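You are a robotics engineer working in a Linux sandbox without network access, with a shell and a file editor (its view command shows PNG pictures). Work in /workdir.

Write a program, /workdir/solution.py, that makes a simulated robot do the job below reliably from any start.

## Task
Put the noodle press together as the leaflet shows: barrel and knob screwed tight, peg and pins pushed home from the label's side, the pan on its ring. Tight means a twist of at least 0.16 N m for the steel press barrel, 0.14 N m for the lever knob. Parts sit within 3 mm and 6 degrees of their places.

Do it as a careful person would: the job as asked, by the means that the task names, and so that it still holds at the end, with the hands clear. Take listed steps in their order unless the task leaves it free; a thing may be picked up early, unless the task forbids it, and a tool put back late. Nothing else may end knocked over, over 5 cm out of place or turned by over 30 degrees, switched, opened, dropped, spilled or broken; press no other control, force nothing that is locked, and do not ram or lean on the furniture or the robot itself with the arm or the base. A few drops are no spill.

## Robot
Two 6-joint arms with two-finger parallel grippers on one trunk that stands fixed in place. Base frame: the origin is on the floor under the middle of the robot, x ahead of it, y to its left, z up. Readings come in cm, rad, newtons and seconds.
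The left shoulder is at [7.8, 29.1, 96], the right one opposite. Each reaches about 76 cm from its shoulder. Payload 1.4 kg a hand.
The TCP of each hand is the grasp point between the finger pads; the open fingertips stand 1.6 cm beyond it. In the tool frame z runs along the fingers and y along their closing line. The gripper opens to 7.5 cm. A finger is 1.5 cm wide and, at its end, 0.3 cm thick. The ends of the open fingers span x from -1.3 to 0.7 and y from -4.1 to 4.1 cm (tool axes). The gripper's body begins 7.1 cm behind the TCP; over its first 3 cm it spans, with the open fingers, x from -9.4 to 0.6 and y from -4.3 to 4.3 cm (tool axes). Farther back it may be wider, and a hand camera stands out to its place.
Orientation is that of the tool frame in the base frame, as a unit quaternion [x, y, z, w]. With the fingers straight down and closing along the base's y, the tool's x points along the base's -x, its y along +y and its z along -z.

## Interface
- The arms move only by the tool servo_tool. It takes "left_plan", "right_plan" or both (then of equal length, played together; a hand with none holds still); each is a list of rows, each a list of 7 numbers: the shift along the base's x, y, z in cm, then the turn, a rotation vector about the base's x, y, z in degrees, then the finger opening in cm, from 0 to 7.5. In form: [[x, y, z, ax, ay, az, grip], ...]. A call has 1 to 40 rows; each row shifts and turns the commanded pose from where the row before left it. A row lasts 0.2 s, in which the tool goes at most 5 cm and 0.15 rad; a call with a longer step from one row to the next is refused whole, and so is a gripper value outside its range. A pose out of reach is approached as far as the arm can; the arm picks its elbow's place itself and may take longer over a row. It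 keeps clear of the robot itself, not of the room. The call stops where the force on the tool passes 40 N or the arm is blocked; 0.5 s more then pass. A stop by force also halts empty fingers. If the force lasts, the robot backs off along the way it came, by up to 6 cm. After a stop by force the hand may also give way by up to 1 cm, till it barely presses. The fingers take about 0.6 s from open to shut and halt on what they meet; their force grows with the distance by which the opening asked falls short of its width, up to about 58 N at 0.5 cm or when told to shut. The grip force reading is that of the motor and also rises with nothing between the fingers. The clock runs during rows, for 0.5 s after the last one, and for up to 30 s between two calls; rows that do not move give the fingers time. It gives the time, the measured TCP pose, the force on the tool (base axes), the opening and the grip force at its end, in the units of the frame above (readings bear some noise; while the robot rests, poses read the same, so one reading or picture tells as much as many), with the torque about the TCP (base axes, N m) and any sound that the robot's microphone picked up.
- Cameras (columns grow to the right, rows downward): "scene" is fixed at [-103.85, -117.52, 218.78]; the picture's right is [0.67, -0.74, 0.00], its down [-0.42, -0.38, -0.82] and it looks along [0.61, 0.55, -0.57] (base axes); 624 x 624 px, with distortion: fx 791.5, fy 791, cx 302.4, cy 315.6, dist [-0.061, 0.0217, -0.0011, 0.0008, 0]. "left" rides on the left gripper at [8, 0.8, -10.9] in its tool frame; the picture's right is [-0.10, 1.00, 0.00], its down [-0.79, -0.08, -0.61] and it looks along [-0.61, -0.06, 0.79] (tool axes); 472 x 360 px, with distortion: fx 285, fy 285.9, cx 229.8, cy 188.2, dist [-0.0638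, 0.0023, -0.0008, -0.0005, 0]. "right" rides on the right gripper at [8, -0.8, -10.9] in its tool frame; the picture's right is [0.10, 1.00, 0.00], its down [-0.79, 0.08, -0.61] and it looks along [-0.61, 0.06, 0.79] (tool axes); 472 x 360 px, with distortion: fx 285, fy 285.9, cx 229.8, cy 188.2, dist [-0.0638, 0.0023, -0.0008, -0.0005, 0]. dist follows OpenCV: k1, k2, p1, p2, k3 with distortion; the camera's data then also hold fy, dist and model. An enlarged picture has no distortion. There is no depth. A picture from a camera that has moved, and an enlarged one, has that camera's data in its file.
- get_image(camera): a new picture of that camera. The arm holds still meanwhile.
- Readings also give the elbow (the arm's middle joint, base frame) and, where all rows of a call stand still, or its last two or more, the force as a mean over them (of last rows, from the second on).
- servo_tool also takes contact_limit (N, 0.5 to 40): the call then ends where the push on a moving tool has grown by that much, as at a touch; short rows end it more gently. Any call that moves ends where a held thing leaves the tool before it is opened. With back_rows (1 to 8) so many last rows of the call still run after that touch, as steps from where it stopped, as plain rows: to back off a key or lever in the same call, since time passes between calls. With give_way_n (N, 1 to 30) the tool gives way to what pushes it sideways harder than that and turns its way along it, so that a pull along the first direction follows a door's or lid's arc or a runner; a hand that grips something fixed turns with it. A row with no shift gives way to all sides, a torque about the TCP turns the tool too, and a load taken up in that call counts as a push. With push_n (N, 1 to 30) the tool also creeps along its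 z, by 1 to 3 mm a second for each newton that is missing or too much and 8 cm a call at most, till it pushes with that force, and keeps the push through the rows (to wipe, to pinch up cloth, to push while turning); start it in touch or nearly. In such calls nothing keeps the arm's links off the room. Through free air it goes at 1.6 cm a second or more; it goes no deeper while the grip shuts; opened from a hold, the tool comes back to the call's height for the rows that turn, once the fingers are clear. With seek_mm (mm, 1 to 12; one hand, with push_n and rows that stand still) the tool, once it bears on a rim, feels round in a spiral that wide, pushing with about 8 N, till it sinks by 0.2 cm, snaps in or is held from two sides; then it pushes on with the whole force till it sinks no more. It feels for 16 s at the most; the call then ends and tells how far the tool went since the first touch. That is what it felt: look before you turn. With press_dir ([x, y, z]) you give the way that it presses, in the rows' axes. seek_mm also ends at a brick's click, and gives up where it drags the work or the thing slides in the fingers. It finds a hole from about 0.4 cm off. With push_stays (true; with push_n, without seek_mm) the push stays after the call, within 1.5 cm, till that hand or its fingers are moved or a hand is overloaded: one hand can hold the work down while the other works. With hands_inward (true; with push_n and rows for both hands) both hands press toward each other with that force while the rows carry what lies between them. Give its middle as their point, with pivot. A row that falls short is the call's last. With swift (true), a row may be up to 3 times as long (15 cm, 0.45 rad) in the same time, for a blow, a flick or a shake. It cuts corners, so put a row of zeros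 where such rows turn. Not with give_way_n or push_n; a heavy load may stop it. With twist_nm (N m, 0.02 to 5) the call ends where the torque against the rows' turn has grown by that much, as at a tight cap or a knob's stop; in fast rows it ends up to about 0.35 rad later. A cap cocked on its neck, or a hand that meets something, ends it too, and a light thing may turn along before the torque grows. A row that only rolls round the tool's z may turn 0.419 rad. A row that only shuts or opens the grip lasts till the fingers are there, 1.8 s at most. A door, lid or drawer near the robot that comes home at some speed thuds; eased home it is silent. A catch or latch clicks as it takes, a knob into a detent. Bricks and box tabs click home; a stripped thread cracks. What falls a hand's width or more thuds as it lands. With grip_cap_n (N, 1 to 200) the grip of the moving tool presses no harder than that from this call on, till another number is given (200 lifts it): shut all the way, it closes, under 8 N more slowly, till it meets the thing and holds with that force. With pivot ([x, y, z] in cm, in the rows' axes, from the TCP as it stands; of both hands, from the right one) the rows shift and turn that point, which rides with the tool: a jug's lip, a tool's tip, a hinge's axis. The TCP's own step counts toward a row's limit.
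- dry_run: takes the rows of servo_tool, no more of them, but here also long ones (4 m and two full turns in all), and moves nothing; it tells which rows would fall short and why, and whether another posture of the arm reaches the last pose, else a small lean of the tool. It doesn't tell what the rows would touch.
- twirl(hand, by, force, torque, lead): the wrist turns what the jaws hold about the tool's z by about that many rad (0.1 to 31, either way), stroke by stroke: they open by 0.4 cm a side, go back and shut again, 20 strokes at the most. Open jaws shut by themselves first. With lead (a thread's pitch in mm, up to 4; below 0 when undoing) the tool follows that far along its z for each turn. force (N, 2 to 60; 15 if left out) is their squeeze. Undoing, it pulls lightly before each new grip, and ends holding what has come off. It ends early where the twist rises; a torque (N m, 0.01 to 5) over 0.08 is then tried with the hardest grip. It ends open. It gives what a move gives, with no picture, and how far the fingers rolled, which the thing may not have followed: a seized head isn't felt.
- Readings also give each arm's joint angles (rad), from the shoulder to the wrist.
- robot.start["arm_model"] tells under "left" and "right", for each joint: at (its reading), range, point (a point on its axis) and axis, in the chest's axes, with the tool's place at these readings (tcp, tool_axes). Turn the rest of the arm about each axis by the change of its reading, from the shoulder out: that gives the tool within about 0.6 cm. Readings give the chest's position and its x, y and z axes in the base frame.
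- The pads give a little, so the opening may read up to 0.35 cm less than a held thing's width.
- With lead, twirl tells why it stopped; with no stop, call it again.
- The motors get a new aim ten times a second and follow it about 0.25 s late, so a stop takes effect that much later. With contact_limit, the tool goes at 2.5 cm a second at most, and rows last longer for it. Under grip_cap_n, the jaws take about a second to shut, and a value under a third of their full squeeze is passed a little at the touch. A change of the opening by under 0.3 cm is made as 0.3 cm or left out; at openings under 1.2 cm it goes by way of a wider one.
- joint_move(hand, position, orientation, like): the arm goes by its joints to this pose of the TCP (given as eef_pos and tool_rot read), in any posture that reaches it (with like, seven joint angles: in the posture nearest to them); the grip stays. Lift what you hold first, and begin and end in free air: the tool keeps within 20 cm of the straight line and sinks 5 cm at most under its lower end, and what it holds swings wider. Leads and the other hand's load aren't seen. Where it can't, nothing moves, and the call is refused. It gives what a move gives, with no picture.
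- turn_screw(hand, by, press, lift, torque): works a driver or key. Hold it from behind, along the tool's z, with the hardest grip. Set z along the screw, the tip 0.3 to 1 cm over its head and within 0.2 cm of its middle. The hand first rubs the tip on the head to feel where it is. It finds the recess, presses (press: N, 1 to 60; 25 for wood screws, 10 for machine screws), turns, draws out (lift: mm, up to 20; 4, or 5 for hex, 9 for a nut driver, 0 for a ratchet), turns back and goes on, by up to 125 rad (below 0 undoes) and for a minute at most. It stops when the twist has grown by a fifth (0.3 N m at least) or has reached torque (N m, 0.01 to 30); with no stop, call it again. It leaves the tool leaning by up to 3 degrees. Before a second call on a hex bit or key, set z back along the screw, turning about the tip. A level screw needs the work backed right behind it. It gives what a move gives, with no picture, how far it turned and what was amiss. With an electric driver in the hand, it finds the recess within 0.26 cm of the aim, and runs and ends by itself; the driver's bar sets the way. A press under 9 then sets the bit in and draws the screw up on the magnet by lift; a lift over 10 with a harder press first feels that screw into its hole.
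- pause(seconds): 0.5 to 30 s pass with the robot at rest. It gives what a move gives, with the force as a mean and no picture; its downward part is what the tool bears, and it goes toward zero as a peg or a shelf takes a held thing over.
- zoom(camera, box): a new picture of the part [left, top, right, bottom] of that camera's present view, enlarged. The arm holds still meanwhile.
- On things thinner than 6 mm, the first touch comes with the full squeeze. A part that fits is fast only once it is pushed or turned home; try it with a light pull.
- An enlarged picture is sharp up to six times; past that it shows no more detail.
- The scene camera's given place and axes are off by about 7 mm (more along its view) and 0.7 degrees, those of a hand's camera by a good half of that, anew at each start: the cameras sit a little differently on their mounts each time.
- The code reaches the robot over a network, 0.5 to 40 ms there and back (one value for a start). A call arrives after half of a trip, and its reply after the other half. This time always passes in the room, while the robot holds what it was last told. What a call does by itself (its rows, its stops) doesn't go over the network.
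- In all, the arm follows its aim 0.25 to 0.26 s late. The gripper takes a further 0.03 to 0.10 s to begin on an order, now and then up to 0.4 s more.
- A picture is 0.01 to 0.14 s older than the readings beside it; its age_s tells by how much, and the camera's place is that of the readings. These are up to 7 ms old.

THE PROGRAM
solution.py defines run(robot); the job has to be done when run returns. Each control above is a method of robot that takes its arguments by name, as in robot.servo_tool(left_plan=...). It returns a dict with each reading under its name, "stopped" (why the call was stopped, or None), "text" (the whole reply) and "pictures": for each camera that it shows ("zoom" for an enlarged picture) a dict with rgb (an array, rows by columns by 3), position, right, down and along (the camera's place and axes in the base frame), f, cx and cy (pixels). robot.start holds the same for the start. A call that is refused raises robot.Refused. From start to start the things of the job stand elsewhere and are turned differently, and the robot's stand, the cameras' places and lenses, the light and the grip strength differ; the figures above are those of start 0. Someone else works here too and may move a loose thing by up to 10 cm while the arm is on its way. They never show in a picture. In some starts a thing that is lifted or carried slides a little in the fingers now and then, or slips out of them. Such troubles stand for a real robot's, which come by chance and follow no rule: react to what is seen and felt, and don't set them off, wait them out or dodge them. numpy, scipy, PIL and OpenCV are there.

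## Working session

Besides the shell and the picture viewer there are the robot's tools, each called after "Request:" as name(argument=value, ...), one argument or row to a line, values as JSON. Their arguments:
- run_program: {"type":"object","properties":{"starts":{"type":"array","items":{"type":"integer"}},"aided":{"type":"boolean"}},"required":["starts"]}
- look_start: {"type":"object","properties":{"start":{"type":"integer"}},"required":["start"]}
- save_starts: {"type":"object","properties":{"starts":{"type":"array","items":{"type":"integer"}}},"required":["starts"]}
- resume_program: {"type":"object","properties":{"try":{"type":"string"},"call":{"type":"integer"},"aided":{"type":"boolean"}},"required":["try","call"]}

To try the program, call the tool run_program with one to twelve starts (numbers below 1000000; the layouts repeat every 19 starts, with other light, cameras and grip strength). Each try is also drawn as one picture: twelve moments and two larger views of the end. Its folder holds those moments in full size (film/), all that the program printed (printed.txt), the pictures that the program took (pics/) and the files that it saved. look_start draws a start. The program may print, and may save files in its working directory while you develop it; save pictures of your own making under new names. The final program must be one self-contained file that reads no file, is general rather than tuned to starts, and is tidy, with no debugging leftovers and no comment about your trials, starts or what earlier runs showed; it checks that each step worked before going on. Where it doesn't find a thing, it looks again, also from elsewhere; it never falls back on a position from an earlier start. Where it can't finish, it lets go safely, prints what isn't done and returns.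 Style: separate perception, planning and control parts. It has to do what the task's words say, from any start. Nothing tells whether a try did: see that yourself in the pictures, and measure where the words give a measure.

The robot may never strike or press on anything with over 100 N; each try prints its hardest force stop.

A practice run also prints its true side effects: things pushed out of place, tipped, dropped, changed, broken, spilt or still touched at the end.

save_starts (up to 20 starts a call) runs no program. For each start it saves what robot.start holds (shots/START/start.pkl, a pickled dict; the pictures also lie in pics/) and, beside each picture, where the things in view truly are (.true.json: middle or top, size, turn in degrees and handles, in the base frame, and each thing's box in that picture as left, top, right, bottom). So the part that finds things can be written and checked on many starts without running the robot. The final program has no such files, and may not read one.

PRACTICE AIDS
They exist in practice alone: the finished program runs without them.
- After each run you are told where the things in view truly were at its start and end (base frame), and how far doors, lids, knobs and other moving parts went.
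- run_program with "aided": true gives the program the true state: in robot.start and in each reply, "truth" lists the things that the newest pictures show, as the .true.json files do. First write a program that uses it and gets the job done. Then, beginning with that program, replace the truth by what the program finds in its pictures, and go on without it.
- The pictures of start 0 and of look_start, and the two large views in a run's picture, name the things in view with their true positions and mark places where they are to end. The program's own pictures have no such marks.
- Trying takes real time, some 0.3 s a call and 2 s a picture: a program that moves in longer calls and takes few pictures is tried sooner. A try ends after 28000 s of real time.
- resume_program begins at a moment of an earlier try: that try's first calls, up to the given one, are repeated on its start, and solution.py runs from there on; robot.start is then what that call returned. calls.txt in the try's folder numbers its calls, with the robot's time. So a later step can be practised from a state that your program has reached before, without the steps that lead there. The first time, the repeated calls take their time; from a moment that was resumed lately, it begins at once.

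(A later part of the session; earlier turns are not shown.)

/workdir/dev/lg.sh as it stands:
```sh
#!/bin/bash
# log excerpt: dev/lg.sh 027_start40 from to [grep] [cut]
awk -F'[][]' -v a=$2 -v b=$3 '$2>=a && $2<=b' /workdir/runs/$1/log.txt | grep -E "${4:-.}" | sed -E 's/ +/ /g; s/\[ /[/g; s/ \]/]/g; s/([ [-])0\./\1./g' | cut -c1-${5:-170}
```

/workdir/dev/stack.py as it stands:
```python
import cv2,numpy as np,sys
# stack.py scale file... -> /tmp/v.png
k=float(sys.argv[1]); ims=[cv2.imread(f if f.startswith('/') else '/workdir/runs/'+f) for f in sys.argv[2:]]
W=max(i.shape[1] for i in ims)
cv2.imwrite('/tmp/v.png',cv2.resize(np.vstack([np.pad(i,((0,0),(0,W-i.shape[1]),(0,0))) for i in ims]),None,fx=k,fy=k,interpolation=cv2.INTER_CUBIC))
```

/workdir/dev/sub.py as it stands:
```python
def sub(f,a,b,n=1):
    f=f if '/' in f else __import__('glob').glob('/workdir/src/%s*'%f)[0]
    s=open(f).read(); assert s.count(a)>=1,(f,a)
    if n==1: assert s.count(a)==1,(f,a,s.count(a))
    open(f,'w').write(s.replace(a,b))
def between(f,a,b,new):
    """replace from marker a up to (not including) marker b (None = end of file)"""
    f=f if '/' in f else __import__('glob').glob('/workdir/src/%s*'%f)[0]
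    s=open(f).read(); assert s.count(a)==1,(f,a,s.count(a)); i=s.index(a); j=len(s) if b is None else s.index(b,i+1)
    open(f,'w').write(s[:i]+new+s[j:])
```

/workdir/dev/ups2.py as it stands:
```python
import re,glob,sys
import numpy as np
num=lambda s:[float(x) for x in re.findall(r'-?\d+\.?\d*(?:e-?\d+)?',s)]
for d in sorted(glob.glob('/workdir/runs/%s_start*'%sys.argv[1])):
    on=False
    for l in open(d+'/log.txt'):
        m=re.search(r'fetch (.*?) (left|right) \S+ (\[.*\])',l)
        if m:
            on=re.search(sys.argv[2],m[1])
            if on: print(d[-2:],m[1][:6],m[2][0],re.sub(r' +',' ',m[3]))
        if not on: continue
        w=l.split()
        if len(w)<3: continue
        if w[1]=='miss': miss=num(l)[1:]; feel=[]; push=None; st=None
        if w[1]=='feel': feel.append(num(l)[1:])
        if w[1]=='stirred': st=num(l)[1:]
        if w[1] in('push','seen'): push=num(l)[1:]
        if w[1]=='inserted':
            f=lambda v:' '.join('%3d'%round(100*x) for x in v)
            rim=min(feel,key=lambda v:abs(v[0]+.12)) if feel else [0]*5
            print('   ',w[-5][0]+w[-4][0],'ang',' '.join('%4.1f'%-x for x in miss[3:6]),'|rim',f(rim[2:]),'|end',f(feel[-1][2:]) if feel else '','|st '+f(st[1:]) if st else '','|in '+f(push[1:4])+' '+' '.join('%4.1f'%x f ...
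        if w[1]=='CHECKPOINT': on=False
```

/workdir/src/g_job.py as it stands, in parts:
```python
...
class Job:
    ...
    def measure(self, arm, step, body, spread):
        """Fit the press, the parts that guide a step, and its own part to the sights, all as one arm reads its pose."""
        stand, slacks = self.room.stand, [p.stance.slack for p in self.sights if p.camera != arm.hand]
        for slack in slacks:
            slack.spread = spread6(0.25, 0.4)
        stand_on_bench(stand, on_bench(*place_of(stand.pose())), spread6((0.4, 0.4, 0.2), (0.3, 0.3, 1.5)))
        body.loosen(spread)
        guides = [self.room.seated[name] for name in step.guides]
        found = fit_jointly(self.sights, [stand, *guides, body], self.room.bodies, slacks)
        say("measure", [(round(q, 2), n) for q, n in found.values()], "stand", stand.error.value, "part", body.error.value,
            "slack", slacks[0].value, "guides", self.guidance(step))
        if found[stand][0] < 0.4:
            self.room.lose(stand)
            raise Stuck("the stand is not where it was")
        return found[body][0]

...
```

```bash
cd /workdir
cat > /tmp/e1.py <<'E'
exec(open('/workdir/dev/sub.py').read())
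sub('g', "        if found[stand][0] < 0.4:\n", "        if max(quality * (count > 25) for quality, count in (found[b] for b in [stand, *guides])) < 0.4:\n")
E
python3 /tmp/e1.py; time timeout 560 python3 -u /tmp/a4.py 70 78 69 72 2>&1 | cut -c1-200
```

```text
[857] hold head 0.61 0.34 [ 0.22 -0.05  0.02  0.02  0.01  0.02] down [0.63 0.02 0.77]
[857] leads [1.63, 1.63, 1.63]
[857] measure [(0.0, 0), (0.55, 442), (0.54, 736), (0.77, 1028)] stand [ 0.   -0.02  0.01  0.   -0.   -0.  ] part [ 0.01  0.09 -0.03 -0.02 -0.   -0.02] slack [ 0.1  -0.12 -0.21  0.01 -0.    0.01] guid
   total [ 0.23  0.04 -0.02 -0.    0.01 -0.  ]
[857] leads [1.63, 1.63, 1.63]
[857] measure [(0.0, 0), (0.55, 442), (0.55, 737), (0.77, 1028)] stand [-0.    0.01  0.01  0.   -0.   -0.  ] part [ 0.    0.09 -0.   -0.02  0.   -0.02] slack [ 0.1  -0.12 -0.21  0.01 -0.    0.01] guid
   total [ 0.23  0.04 -0.02 -0.    0.01 -0.  ]
[872] hold head 0.65 0.14 [ 0.02  0.1  -0.03  0.01 -0.01 -0.02] down [0.75 0.   0.66]
[872] leads [1.86, 1.85, 2.01]
[872] measure [(0.7, 108), (0.58, 725), (0.53, 822), (0.75, 783)] stand [ 0.07 -0.03  0.02  0.    0.    0.01] part [-0.01 -0.02  0.06 -0.01  0.01  0.01] slack [-0.1  -0.13 -0.01 -0.    0.01 -0.  ] gui
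   total [ 0.01  0.07  0.03  0.   -0.   -0.01]
[872] leads [2.01, 2.02, 2.01]
[872] measure [(0.7, 114), (0.58, 725), (0.53, 822), (0.75, 782)] stand [ 0.01 -0.01  0.03  0.    0.    0.  ] part [ 0.   -0.02 -0.   -0.01 -0.    0.01] slack [-0.1  -0.13 -0.01 -0.    0.01 -0.  ] gui
   total [ 0.01  0.07  0.02 -0.   -0.   -0.01]
[799] hold head 0.66 0.11 [-0.   -0.   -0.03  0.02 -0.    0.01] down [ 0.77 -0.    0.64]
[799] leads [2.07, 2.08, 2.08]
[799] measure [(0.62, 185), (0.58, 702), (0.55, 775), (0.76, 1015)] stand [ 0.2  -0.06  0.13  0.    0.    0.  ] part [ 0.01  0.07 -0.03 -0.02 -0.   -0.01] slack [ 0.02  0.04 -0.18 -0.    0.   -0.  ] g
   total [ 0.    0.06 -0.06 -0.   -0.   -0.01]
[799] leads [2.08, 2.04, 2.08]
[799] measure [(0.61, 185), (0.58, 700), (0.55, 766), (0.76, 1014)] stand [ 0.   -0.    0.13  0.    0.    0.  ] part [ 0.    0.07 -0.   -0.02 -0.   -0.01] slack [ 0.02  0.05 -0.18 -0.    0.   -0.  ] g
   total [ 0.01  0.06 -0.06 -0.   -0.   -0.01]
[710] hold head 0.69 0.21 [ 0.12 -0.04 -0.01  0.01  0.01  0.01] down [0.76 0.   0.65]
[710] leads [2.05, 2.05, 2.05]
[710] measure [(0.79, 57), (0.62, 647), (0.56, 830), (0.8, 1012)] stand [ 0.08 -0.17  0.1   0.    0.    0.  ] part [-0.    0.06 -0.03 -0.01 -0.   -0.01] slack [ 0.15 -0.01 -0.22  0.   -0.    0.  ] gui
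   total [ 0.12  0.02 -0.03 -0.    0.   -0.  ]
[710] leads [2.05, 2.05, 2.05]
[710] measure [(0.79, 57), (0.62, 648), (0.56, 831), (0.8, 1012)] stand [ 0.   -0.01  0.1   0.    0.    0.  ] part [ 0.    0.06 -0.   -0.01 -0.   -0.01] slack [ 0.15 -0.01 -0.22  0.   -0.    0.  ] gui
   total [ 0.12  0.02 -0.03 -0.    0.   -0.  ]
real	0m28.222s
user	0m52.624s
sys	0m0.494s
```

```bash
cd /workdir; python3 dev/ups2.py 039 plunger | cut -c1-220 | head -40
```

```text
69 plunge l [ 0.5 0. -0.87]
    TT ang -0.1  0.2 -0.5 |rim  -4   0 649 |end  -4   0 646 |st  -1  -4 556 |in   7  -4  10 -0.1 -0.1 -0.1
70 plunge l [-0.34 0. -0.94]
    TT ang  0.6  0.5  0.3 |rim   0   6 646 |end   1   7 592  |in  -4  10  -1  0.3  0.3 -0.2
71 plunge l [-0.5 0. -0.87]
    TT ang -0.3 -0.0 -0.7 |rim  -4   2 644 |end  -1   1 635 |st   3  -5 557 |in   3  -3   1 -0.1 -0.0  0.1
72 plunge l [ 0.17 0. -0.98]
    TT ang  0.1  0.2 -0.3 |rim   6   8 649 |end  -3   2 594  |in  -5   1  14  0.1  0.3 -0.2
73 plunge l [ 0.5 0. -0.87]
    TT ang -0.1 -0.5 -0.1 |rim -10  -8 655 |end  -5  -7 602 |st   1  -2 561 |in   0  -2 -18  0.0  0.0 -0.1
74 plunge l [ 0.34 0. -0.94]
    TT ang -0.0 -0.2 -0.2 |rim  -7  -5 647 |end  -5  -3 644 |st   5  -3 583 |in   5  -3  -1  0.2  0.1  0.1
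75 plunge l [ 0.34 0. -0.94]
    TT ang  0.3  0.4  0.5 |rim  -9   4 645 |end  -9  -3 601 |st  -6   0 577 |in -13  10   9  0.4  0.6 -0.1
76 plunge l [-0.64 0. -0.77]
    TT ang  0.4  0.5  0.6 |rim   0  -5 630 |end  -6  -5 577  |in   0   5  -1  0.3  0.2 -0.1
77 plunge r [ 0.87 0. -0.5 ]
    FF ang  0.1 -0.0  0.3 |rim -20 -27 656 |end -20 -27 656 |st -52  24 655 
    TT ang  0.8  0.2 -0.0 |rim  13 -14 652 |end  15 -11 625 |st  22   5 467 |in  13   8 -26  0.2 -0.2  0.1
78 plunge l [ 0.5 0. -0.87]
    TT ang  0.2 -0.1  0.1 |rim  -5   6 650 |end  -6  -1 642 |st  -4  -9 566 |in  -1  -4   8  0.1  0.2 -0.0
79 plunge l [-0.87 0. -0.5 ]
    FF ang  0.6  0.1  0.3 |rim -10  -7 650 |end -10  12 642 |st -27  -6 644 
    FF ang -0.3 -0.5  0.3 |rim  -1  -5 651 |end  -5  -3 649 |st -30 -13 650 
    FF ang  0.0  0.5  0.1 |rim   0   7 654 |end -15  12 655 |st -33   0 655 
    FF ang  0.8  1.2  0.3 |rim  -6  15 652 |end  -6  26 655 |st -39 -30 649 
    FF ang -1.3 -0.6 -0.8 |rim   4   8 657 |end  -4  17 658 |st  -1 -33 627 
    FF ang  2.0  0.1  0.6 |rim   3 -11 653 |end -15 -30 648 |st -27 -19 633 
    TT ang -0.1 -0.2 -0.4 |rim   0   7 644 |end -10 -12 635 |st   5 -10 582 |in  -8 -17  -8 -0.5  0.3  0.3
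80 plunge l [-0.34 0. -0.94]
    TT ang -0.0 -0.1 -0.1 |rim   3   1 648 |end  -1   2 638 |st   1  -1 561 |in   1   1  11  0.1  0.1 -0.1
```

```bash
cd /workdir; cat src/d_room.py; cat dev/exp1.py; cat dev/fakeall.sh
```

```text
# ======================================================================================
# Perception 3: what is believed about the bench
# ======================================================================================

FIXTURES = ("leaflet", "block", "rest")
INVENTORY = ("leaflet", "pan", "lever", "block", "rest", "upright", "upright", "plunger", "head", "die", "knob",
             "peg", "pin", "pin", "barrel")

# The space that things may fill as long as their places are not known.
UNSEEN = (Shape().box(0, 100, -100, 100, 60, 95.5, edges=False).box(64, 100, -100, 100, 60, 103, edges=False)
          .box(74, 100, -100, 100, 60, 180, edges=False))
WALL = Shape().box(0, 30, -120, 120, 60, 200, edges=False)
REACH_AREA = np.array([(x, y) for x in np.arange(15, 80, 2.5) for y in np.arange(-60, 86, 2.5)])


class Room:
    """The things whose places are known, and the kinds of those that are missing."""

    def __init__(self):
        self.bodies, self.seated, self.stand = [], {}, None
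        self.missing, self.last_seen = list(INVENTORY), []
        self.obstacles, self.top = [], True
        self.bench = self.off_bench = np.zeros((0, 2))

    def loose(self):
        return [b for b in self.bodies if b.carrier is None and b is not self.stand and b.kind not in FIXTURES]

    def solids(self, but=()):
        """Shapes, poses and extra berths of all that stands still."""
        found = list(self.obstacles)
        for body in self.bodies:
            if body not in but and (body.carrier is None or body.carrier is self.stand):
                free = body.carrier is None and body is not self.stand
                found.append((body.shape, body.pose(), free * (0.6 if body.kind == "upright" else 0.2)))
        return found

    def map_bench(self, top):
        """Take over the cells of the bench's top; a wall may stand behind its far edge."""
        cells = np.argwhere(np.ones(CELLS, bool)[::3, ::3]) * 3
        inside, rim = (cv2.morphologyEx(top.astype(np.uint8), op, np.ones((7, 7)))[tuple(cells.T)] > 0
                       for op in (cv2.MORPH_ERODE, cv2.MORPH_GRADIENT))
        self.top, self.bench, self.off_bench = top, CORNER + CELL * cells[inside], CORNER + CELL * cells[rim]
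        self.obstacles = [(WALL, shift(self.bench[:, 0].max(), 0, 0), 0.0)]

    def lose(self, body):
        self.last_seen.append(body.middle())
        self.missing.append(body.kind)
        if body is not self.stand:
            self.bodies.remove(body)

    def check(self, pictures):
        """Give up the belief in things on the bench whose places show the bare bench."""
        for body in [b for b in self.bodies if b.carrier is None and b.kind not in self.missing]:
            shares = np.array([colour_agreement(p, body, self.bodies) for p in pictures])
            if shares[:, 2].sum() > 150 and shares[:, 2] @ (shares[:, 1] - shares[:, 0]) > 0.15 * shares[:, 2].sum():
                stand_on_bench(body, body.pose(), on_top(0.5, 3))
                if fit([p for p, share in zip(pictures, shares) if share[2] > 30], [body], self.bodies)[body][0] < 0.42:
                    self.lose(body)

    def seek(self, pictures, upset):
        """Look for the missing things and give those found. Upset ones may lie on any side, also on the stand's base."""
        if "stand" in self.missing:
            others = [b for b in self.bodies if b.carrier is None and b is not self.stand]
            found = Finder(pictures, others, self.top).find("stand", [np.eye(4)], 3)
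            if found is None:
                return []
            stand_on_bench(self.stand, found.pose(), on_top(0.3, 2))
            self.missing.remove("stand")
        finder, known = Finder(pictures, self.bodies, self.top), len(self.bodies)
        for kind in sorted(self.missing, key=INVENTORY.index):
            rests = [moved(rest, height * Z) for height in (0.0, 1.6) for rest in rest_poses(kind)]
            found = finder.find(kind, rests, lean=2.5) if upset and kind not in FIXTURES else finder.find(kind, rests[:1])
            if found is not None:
                finder.accept(found)
                self.bodies.append(found)
                self.missing.remove(kind)
        if not self.missing:
            self.last_seen = []
        return self.bodies[known:]
def run(robot):
    robot=Spy(robot); job=None
    try:
        if robot.start['time']>0: job=auto_restore(robot); upgrade(job)
        else:
            job=Job(robot); job.persist(job.take_stock)
            say([(b.kind,place_of(b.pose()).round(2)) for b in job.room.bodies],job.room.missing)
            checkpoint(job,'cal')
        if not job.room.seated: job.persist(job.place_stand); checkpoint(job,'stand')
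        for step in STEPS[len(job.done):]: job.persist(job.install,step); checkpoint(job,step.name)
    except Exception as e: say(traceback.format_exc()); print(repr(e))
    try:
        if len(job.done)==12: last_look(job)
        job.stand_back()
    except Exception as e: say(traceback.format_exc()); print(repr(e))
    print('END',DEV['calls'],len(job.done))
def last_look(job):
    arm=job.arms['left']; job.park(job.arms['right']); arm.grip=0.0
    job.go(arm,job.planner.view(arm,apply(job.room.stand.pose(),[(2,-4,12),(4,-5,4),(15,0,22)]),(42,55),[job.room.stand.pose()[:3,0],Z],lowest=15)); snap(job,'end',['left'])
def upgrade(job):
    if not hasattr(job,'done'): job.done=[s for s in STEPS if s.name in job.room.seated]
    job.planner.unrest=0.0
    if not hasattr(job,'sights'):
        job.sights,job.focus,job.fast=[],None,False
    for a in job.arms.values():
        if not hasattr(a,'doubt'): a.doubt=2.0; a.bias=np.zeros(6)
cd /workdir; python3 dev/fakejob.py 0 1 2 3 4 5 6 7 8 > /tmp/fa.txt 2>&1 & timeout 570 python3 dev/fakejob.py 9 10 11 12 13 14 15 16 17 18 > /tmp/fb.txt 2>&1; wait; cat /tmp/fa.txt /tmp/fb.txt | tr -s ' ' | cut -c1-220
```

```bash
cd /workdir; for s in 70 73 74 75 76 78 80 69; do echo == $s; grep -n -B7 -A6 "is not where it was" runs/039_start$s/log.txt | grep -v "pose\|settle" | grep "refind\|TROUBLE\|search\|found\|fetch\|relay\|check" | cut -c1-170 | head -24; done
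```

```text
== 70
391-[738] refind pin 0.53 112 [ 0.21 -0.33 -0.01 -0.04]
395-[758] refind pin 0.48 103 [ 0.16 -0.28 -0.05  0.05]
396-[758] refind pin 0.48 103 [ 0.16 -0.28 -0.05  0.05]
397-[758] refind pin 0.48 103 [ 0.16 -0.28 -0.05  0.05]
398:[758] TROUBLE the pin is not where it was
399-[759] search ['pin'] 3
402-[785] found [('barrel', array([37.35, 21.82, -2.75]), np.float64(1.0)), ('pin', array([32.11, 46.87, -2.67]), np.float64(1.0))]
403-[785] fetch fork pin left 2.76 [ 0.    0.64 -0.77] eye 79
450-[860] refind head 0.69 199 [ 0.34 -0.21 -0.01  0.01]
457:[872] TROUBLE the stand is not where it was
458-[873] search ['stand'] 3
459-[880] found [('barrel', array([37.37, 21.72, -2.76]), np.float64(1.0)), ('pin', array([36.72, 23.35, -2.76]), np.float64(1.0))]
569-[1063] refind pan 0.82 196 [ 0.3   0.22  0.03 -0.01]
572-[1078] refind pan 0.28 204 [-0.7  -0.46 -0.    0.03]
573-[1078] refind pan 0.53 196 [-0.66 -2.45  0.    0.03]
574-[1078] refind pan 0.53 197 [-0.67 -2.45 -0.    0.03]
575:[1078] TROUBLE the pan is not where it was
576-[1079] search ['pan'] 3
580-[1107] found [('pin', array([36.64, 23.37, -2.75]), np.float64(1.0)), ('pan', array([39.57, 51.83, -2.25]), np.float64(1.0))]
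581-[1107] fetch pan left 1.33 [ 0.    0.64 -0.77] eye 65
== 73
22-[90] refind pin 0.52 106 [ 0.24 -0.2  -0.05 -0.01]
26-[104] refind pin 0.48 108 [-0.27 -0.17 -0.02  0.03]
27-[104] refind pin 0.47 108 [-0.3   0.02 -0.02 -0.03]
28-[104] refind pin 0.48 108 [-0.27 -0.17 -0.02  0.03]
29:[104] TROUBLE the pin is not where it was
30-[105] search ['pin'] 3
32-[123] found [('barrel', array([44.98, 44.51,  0.01]), np.float64(1.0)), ('pin', array([33.02, 57.89,  1.66]), np.float64(0.99))]
34-[125] refind stand 0.81 237 [-0.08 -0.04 -0.01 -0.  ]
237-[521] refind peg 0.69 88 [-0.46 -0.43 -0.04  0.01]
241-[536] refind peg 0.75 84 [-0.12  0.05 -0.03  0.  ]
242-[536] fetch peg left 2.85 [ 0.    0.5  -0.87] eye 89
243-[538] refind peg 0.83 105 [-0.17  0.22 -0.03 -0.  ]
244:[538] TROUBLE the lever is not where it was
245-[539] search ['lever'] 3
247-[557] found [('pin', array([33.02, 57.89,  1.66]), np.float64(0.99)), ('lever', array([43.87, 63.48, -0.84]), np.float64(1.0))]
248-[557] fetch peg left 3.08 [ 0.    0.34 -0.94] eye 99
249-[559] refind peg 0.84 106 [ 0.01 -0.03 -0.02  0.  ]
333-[690] fetch pivot pin left 2.97 [ 0.    0.17 -0.98] eye 108
335-[693] refind pin 0.48 102 [ 0.18 -0.11 -0.02 -0.  ]
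336-[693] refind pin 0.49 102 [ 0.18 -0.11 -0.02 -0.  ]
337-[693] refind pin 0.49 102 [ 0.18 -0.11 -0.02 -0.  ]
338:[693] TROUBLE the pin is not where it was
339-[694] search ['pin'] 3
342-[714] found [('lever', array([38.08, 21.18, -2.68]), np.float64(1.0)), ('pin', array([33.07, 57.85,  1.67]), np.float64(1.0))]
== 74
22-[91] refind die 0.59 282 [ 0.29 -0.16 -0.04 -0.01]
26-[107] refind die 0.25 293 [-0.58 -2.16 -0.03  0.08]
27-[107] refind die 0.31 294 [-0.42 -2.19  0.02  0.08]
28-[107] refind die 0.31 296 [-0.43 -2.18  0.02  0.12]
29:[107] TROUBLE the die is not where it was
30-[108] search ['die'] 3
33-[136] found [('lever', array([45.91, 48.92,  2.21]), np.float64(1.0)), ('die', array([42.4 , 60.22,  0.33]), np.float64(1.0))]
35-[136] relay lever left [49.5  56.   -2.73] 4.07 0.0
317-[661] refind pin 0.61 104 [-0.16 -0.37 -0.09  0.02]
318-[661] fetch pivot pin left 2.69 [ 0.    0.64 -0.77] eye 79
319-[664] refind pin 0.45 98 [ 0.2  -0.05 -0.    0.02]
320-[664] refind pin 0.45 98 [ 0.2  -0.05 -0.    0.02]
321-[664] refind pin 0.45 98 [ 0.2  -0.05 -0.    0.02]
322:[664] TROUBLE the pin is not where it was
323-[665] search ['pin'] 3
327-[693] found [('die', array([37.43, 21.24, -2.73]), np.float64(1.0)), ('pin', array([38.62, -1.2 ,  2.5 ]), np.float64(0.99))]
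328-[693] fetch pivot pin left 2.92 [ 0.    0.5  -0.87] eye 89
== 75
377-[786] refind pin 0.57 109 [-0.12 -0.31 -0.03  0.04]
378-[786] refind pin 0.57 109 [-0.12 -0.31 -0.02  0.04]
379-[786] refind pin 0.58 109 [-0.12 -0.31 -0.02  0.04]
380-[786] fetch fork pin left 2.93 [ 0.    0.5  -0.87] eye 89
381-[789] refind pin 0.49 104 [ 0.2   0.11 -0.04 -0.04]
382-[789] refind pin 0.49 104 [ 0.2   0.11 -0.04 -0.04]
383-[789] refind pin 0.49 104 [ 0.2   0.11 -0.04 -0.04]
384:[789] TROUBLE the pin is not where it was
385-[790] search ['pin'] 3
388-[818] found [('barrel', array([36.85, 21.74, -2.79]), np.float64(1.0)), ('pin', array([37.4 ,  4.48,  2.29]), np.float64(1.0))]
389-[818] fetch fork pin left 3.09 [ 0.    0.34 -0.94] eye 99
391-[821] refind pin 0.41 112 [ 0.39 -0.39 -0.   -0.  ]
392-[821] refind pin 0.5 112 [ 0.13 -0.1  -0.04  0.05]
393-[821] refind pin 0.5 112 [ 0.13 -0.1  -0.04  0.05]
394:[821] TROUBLE the pin is not where it was
395-[822] search ['pin'] 3
398-[849] found [('barrel', array([36.85, 21.74, -2.79]), np.float64(1.0)), ('pin', array([37.35,  4.53,  2.28]), np.float64(1.0))]
399-[849] fetch fork pin left 3.22 [ 0.    0.34 -0.94] eye 99
== 76
356-[749] refind pin 0.6 110 [-0.04  0.17 -0.06  0.02]
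357-[749] refind pin 0.6 110 [-0.04  0.17 -0.06  0.02]
358-[749] fetch fork pin left 2.8 [ 0.    0.34 -0.94] eye 99
360-[753] refind pin 0.5 105 [ 0.21 -0.29 -0.02  0.04]
361-[753] refind pin 0.5 105 [ 0.21 -0.29 -0.02  0.04]
362-[753] refind pin 0.5 103 [ 0.09 -0.04 -0.02 -0.05]
363:[753] TROUBLE the pin is not where it was
364-[754] search ['pin'] 3
367-[782] found [('barrel', array([36.36, 22.05, -2.9 ]), np.float64(1.0)), ('pin', array([36.43,  4.22,  1.92]), np.float64(0.99))]
368-[782] fetch fork pin left 3.02 [ 0.    0.5  -0.87] eye 89
== 78
32-[120] refind die 0.61 278 [ 0.17 -0.01  0.07  0.01]
35-[132] refind die 0.23 251 [-2.63 -1.87  0.01  0.02]
36-[132] refind die 0.23 251 [-2.43 -1.97 -0.01 -0.07]
37-[132] refind die 0.0 250 [0. 0. 0. 0.]
38:[132] TROUBLE the die is not where it was
39-[133] search ['die'] 3
42-[154] found [('barrel', array([33.41, 43.02, -0.07]), np.float64(1.0)), ('die', array([33.82, 64.92,  0.46]), np.float64(1.0))]
44-[156] refind stand 0.77 238 [ 0.03 -0.02 -0.05  0.  ]
== 80
12-[73] relay die left [39.   65.    1.59] 4.04 0.0
13-[75] refind die 0.66 256 [ 0.1   0.04  0.06 -0.02]
16-[88] refind die 0.31 259 [-1.17 -1.37 -0.02 -0.02]
17-[88] refind die 0.34 255 [-1.21 -1.31 -0.01 -0.02]
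18-[88] refind die 0.34 254 [-1.21 -1.31 -0.01 -0.03]
19:[88] TROUBLE the die is not where it was
20-[89] search ['die'] 3
23-[108] found [('barrel', array([63.94, 32.69, -0.07]), np.float64(1.0)), ('die', array([37.5 , 64.4 ,  1.56]), np.float64(1.0))]
25-[110] refind stand 0.75 320 [ 0.   -0.03 -0.03 -0.  ]
781-[1539] refind lever 0.84 238 [-0.08 -0.06  0.06 -0.  ]
788:[1564] TROUBLE the stand is not where it was
789-[1565] search ['stand'] 3
791-[1573] found [('barrel', array([37.55, 21.51, -2.73]), np.float64(1.0)), ('die', array([37.55, 21.51, -2.73]), np.float64(1.0))]
== 69
51-[172] refind stand 0.78 311 [-0.03 -0.09  0.04 -0.01]
53-[172] fetch die left 2.22 [ 0.  0. -1.] eye 90
54-[174] refind die 0.69 264 [ 0.12  0.04  0.04 -0.01]
55:[174] TROUBLE the stand is not where it was
56-[175] search ['stand'] 3
59-[192] found [('pin', array([ 43.08, -25.56,  -0.74]), np.float64(1.0)), ('barrel', array([38.86, 50.22, -0.  ]), np.float64(1.0))]
```

```bash
cd /workdir; bash dev/lg.sh 039_start74 85 137 | cut -c1-200; bash dev/lg.sh 039_start78 115 155 | cut -c1-200;  bash dev/lg.sh 039_start80 70 109 | cut -c1-200; bash dev/lg.sh 039_start70 1060 1108 | cut -c1-200; ls runs/039_start74/ | grep "fit_01[01]\|fit_066"
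```

```text
[87] refind lever .76 257 [-.55 -.23 .06 .]
[87] route [51.04 7.17 -1.84] 18 ['die']
[87] relay die left [43.5 63.5 -1.79] 4.02 .0
[90] set_aim left [-5. 10. 16. -17. 14. -8.] [-4. 10. 13. -12. 14. -6.]
[91] refind die .59 282 [.28 -.16 -.04 -.01]
[91] refind die .59 282 [.29 -.16 -.04 -.01]
[91] refind die .59 282 [.29 -.16 -.04 -.01]
[96] grip die left 4.8 [-.01 -.01 .13 . . .]
[100] hold die .69 .09 [-.04 .04 -.06 . .01 -.] down [-.17 .01 .98]
[105] !! ["left hand out of reach, approached as far as the arm can: row 1 (row 1: the arm can't take that pose from this posture; short by .0 cm and .07 rad)"] None
[107] refind die .25 293 [-.58 -2.16 -.03 .08]
[107] refind die .31 294 [-.42 -2.19 .02 .08]
[107] refind die .31 296 [-.43 -2.18 .02 .12]
[107] TROUBLE the die is not where it was
[108] search ['die'] 3
[109] set_aim left [-3. 9. -8. 6. -4. .] [-. 11. -16. 9. -2. .]
[125] set_aim left [-7. -22. 18. -23. -13. 15.] [-7. -19. 16. -22. -12. 10.]
[136] found [('lever', array([45.91, 48.92, 2.21]), np.float64(1.0)), ('die', array([42.4 , 60.22, .33]), np.float64(1.0))]
[136] route [51.04 7.17 -1.84] 18 ['lever']
[136] relay lever left [49.5 56. -2.73] 4.07 .0
[117] refind upright .81 247 [-.04 .19 -.01 .04]
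[117] route [55.42 10.77 1.35] 28 ['die']
[117] relay die left [34.5 68. 2.55] 3.81 .0
[119] set_aim left [-10. 15. 9. -10. 6. 10.] [-11. 15. 9. -5. 7. 9.]
[120] refind die .61 278 [.17 -.01 .07 .01]
[123] grip die left 4.8 [.01 -.01 .02 . -. -.]
[126] hold die .59 .04 [-.02 .02 -. -. .01 -.] down [. .01 1.]
[132] refind die .23 251 [-2.63 -1.87 .01 .02]
[132] refind die .23 251 [-2.43 -1.97 -.01 -.07]
[132] refind die .0 250 [. . . .]
[132] TROUBLE the die is not where it was
[133] search ['die'] 3
[136] set_aim right [-8. -14. 8. -10. -13. 12.] [-6. -14. 8. -10. -13. 9.]
[142] set_aim left [-8. -25. 15. -13. 18. -17.] [-8. -22. 8. -8. 15. -5.]
[154] found [('barrel', array([33.41, 43.02, -.07]), np.float64(1.0)), ('die', array([33.82, 64.92, .46]), np.float64(1.0))]
[154] route [55.42 10.77 1.35] 27 []
[70] set_aim left [2. 19. -18. -17. 26. 8.] [2. 20. -19. -14. 23. 4.]
[73] calibrated [.74 .74 .62 .73 .68 .75 .72 .63 .67 .68 .66 .65]
[73] [('stand', array([50.3 , 6.48, 2.05])), ('leaflet', array([76.3 , 6.37, -1.58])), ('pan', array([60.65, 48.87, -1.46])), ('lever', array([32.99, 46.78, 1.96])), ('bl
[73] CHECKPOINT cal real 204 s
[73] route [50.3 6.48 2.05] 23 ['die']
[73] relay die left [39. 65. 1.59] 4.04 .0
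[75] refind die .66 256 [.1 .04 .06 -.02]
[79] grip die left 4.81 [.1 -.22 -.05 -.01 -.01 -.]
[82] hold die .61 .08 [-.02 -.01 -.02 .01 .01 -.01] down [.17 -. .98]
[88] refind die .31 259 [-1.17 -1.37 -.02 -.02]
[88] refind die .34 255 [-1.21 -1.31 -.01 -.02]
[88] refind die .34 254 [-1.21 -1.31 -.01 -.03]
[88] TROUBLE the die is not where it was
[89] search ['die'] 3
[91] set_aim left [-7. -22. 7. -14. -11. 12.] [-6. -20. 3. -7. -8. 9.]
[103] set_aim left [7. 26. 10. -19. 24. 8.] [7. 22. 9. -15. 22. 8.]
[108] found [('barrel', array([63.94, 32.69, -.07]), np.float64(1.0)), ('die', array([37.5 , 64.4 , 1.56]), np.float64(1.0))]
[108] route [50.3 6.48 2.05] 21 []
[1060] measure [(0.68, 448), (0.75, 646), (0.77, 322)] stand [.01 -.02 .02 -. . -.] part [.01 .05 .01 .01 .01 -.06] slack [.16 -.12 .03 -. -. .01] guides [.05 .03 -.03]
[1060] inspect knob .77 [.03 .03 .01] [.73 .74 -.]
[1060] CHECKPOINT knob real 2350 s
[1060] relay pan left [40.24 53.68 -2.27] 2.91 .0
[1061] set_aim left [. -1. -2. -7. . -7.] [2. -. -1. -5. -1. -7.]
[1063] refind pan .82 196 [.3 .22 .03 -.01]
[1069] grip pan left 1.56 [.15 .1 .16 .01 -. -.]
[1072] hold pan .74 .18 [.04 .07 -.02 .01 -. .01] down [.17 . .99]
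[1078] refind pan .28 204 [-.7 -.46 -. .03]
[1078] refind pan .53 196 [-.66 -2.45 . .03]
[1078] refind pan .53 197 [-.67 -2.45 -. .03]
[1078] TROUBLE the pan is not where it was
[1079] search ['pan'] 3
[1082] set_aim right [-4. -17. 18. 6. 15. 12.] [-3. -16. 17. 6. 12. 10.]
[1087] set_aim left [-6. 21. -18. 11. -17. -16.] [-7. 20. -19. 11. -12. -13.]
[1105] set_aim left [6. 26. -18. 12. 14. 16.] [5. 25. -17. 12. 14. 11.]
[1107] found [('pin', array([36.64, 23.37, -2.75]), np.float64(1.0)), ('pan', array([39.57, 51.83, -2.25]), np.float64(1.0))]
[1107] fetch pan left 1.33 [. .64 -.77] eye 65
fit_0107_die.jpg
fit_0117_lever.jpg
fit_0661_pin.jpg
fit_0664_pin.jpg
```

```bash
cd /workdir; cat dev/off.py | head -60; sed -n '98,110p' runs/039_start74/calls.txt | cut -c1-260; python3 dev/stack.py 1 039_start74/fit_0107_die.jpg 039_start78/fit_0132_die.jpg 039_start80/fit_0088_die.jpg
```

```text
"""offline: exec the sources + hooks; ck(path) restores a checkpoint"""
import glob as _g
for _f in sorted(_g.glob('/workdir/src/*.py')): exec(compile(open(_f).read(),_f,'exec'))
exec(open('/workdir/dev/hooks.py').read()); DEV['log']='/dev/stdout'; Rig.play=_play; fit=_fit
def ck(run,name): return restore(None,'/workdir/runs/%s/ck_%s.pkl'%(run,name))
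def plan_map(job,extra=(),k=7):
    """top view: x up, y left"""
    im=np.full((90*k,150*k,3),255,np.uint8); P=lambda p:np.round(np.c_[(90-p[:,1])*k,(100-p[:,0])*k]).astype(np.int32)
    for p in P(job.room.off_bench): cv2.circle(im,tuple(p),1,(150,150,150),-1)
    for b in job.room.bodies:
        for h in b.shape.hulls: cv2.polylines(im,[cv2.convexHull(P(apply(b.pose(),h)))],True,(0,0,200) if b.kind in FIXTURES else (0,0,0))
    for pl in extra: cv2.polylines(im,[P(apply(on_bench(*pl),at_height(oblong(-15,15,-7.5,7.5),0)))],True,(0,160,0))
    return im
def moves(run):
    out=[]
    with open('/workdir/runs/%s/moves.pkl'%run,'rb') as f:
        while True:
            try: out.append(pickle.load(f))
            except EOFError: return out
def pictures_of(run,job,first,last):
    """Pictures of a run rebuilt with a checkpoint's calibration: {call: Picture}"""
    d='/workdir/runs/'+run
    calls=[int(l.split()[0]) for l in open(d+'/calls.txt') if l.split()[-1] in('get_image','zoom')]
    fs=sorted((f for f in _g.glob(d+'/pics/*.png') if int(os.path.basename(f).split('_')[0])>0),key=lambda f:int(os.path.basename(f).split('_')[0]))
    ms=moves(run); out={}
    for c,f in zip(calls,fs):
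        if not first<=c<=last: continue
        data=json.load(open(f[:-4]+'.json')); data['rgb']=cv2.imread(f)[...,::-1]; st={}; reads={}
        for h,a in job.arms.items():
            m=[m for m in ms if m['hand']==h and m['call']<c]
            m=m[-1] if m else dict([m for m in ms if m['hand']==h][0],width=7.5); 
            read=m['read'] if m['call']<c else m['read0']; reads[h]=read
            st[h]=Stance(a.calibration,read,np.clip(2*(m['aims'][-1]-read-m['bias'])/m['friction'],-1,1),m['width'])
        h=min(HANDS,key=lambda h:norm((forward(h,reads[h])@job.arms[h].camera)[:3,3]-data['position']))
        out[c]=Picture(data,h,st,job.arms[h].calibration.mount,forward(h,reads[h]))
    return out
98 225.1 s servo_tool
99 232.7 s servo_tool
100 232.7 s get_image
101 234.7 s servo_tool
102 235.6 s servo_tool
103 236.9 s servo_tool
104 237.9 s servo_tool
105 239.5 s servo_tool
106 241.6 s servo_tool
107 241.6 s get_image
108 243.3 s servo_tool
109 244.1 s joint_move
110 247.9 s servo_tool
```

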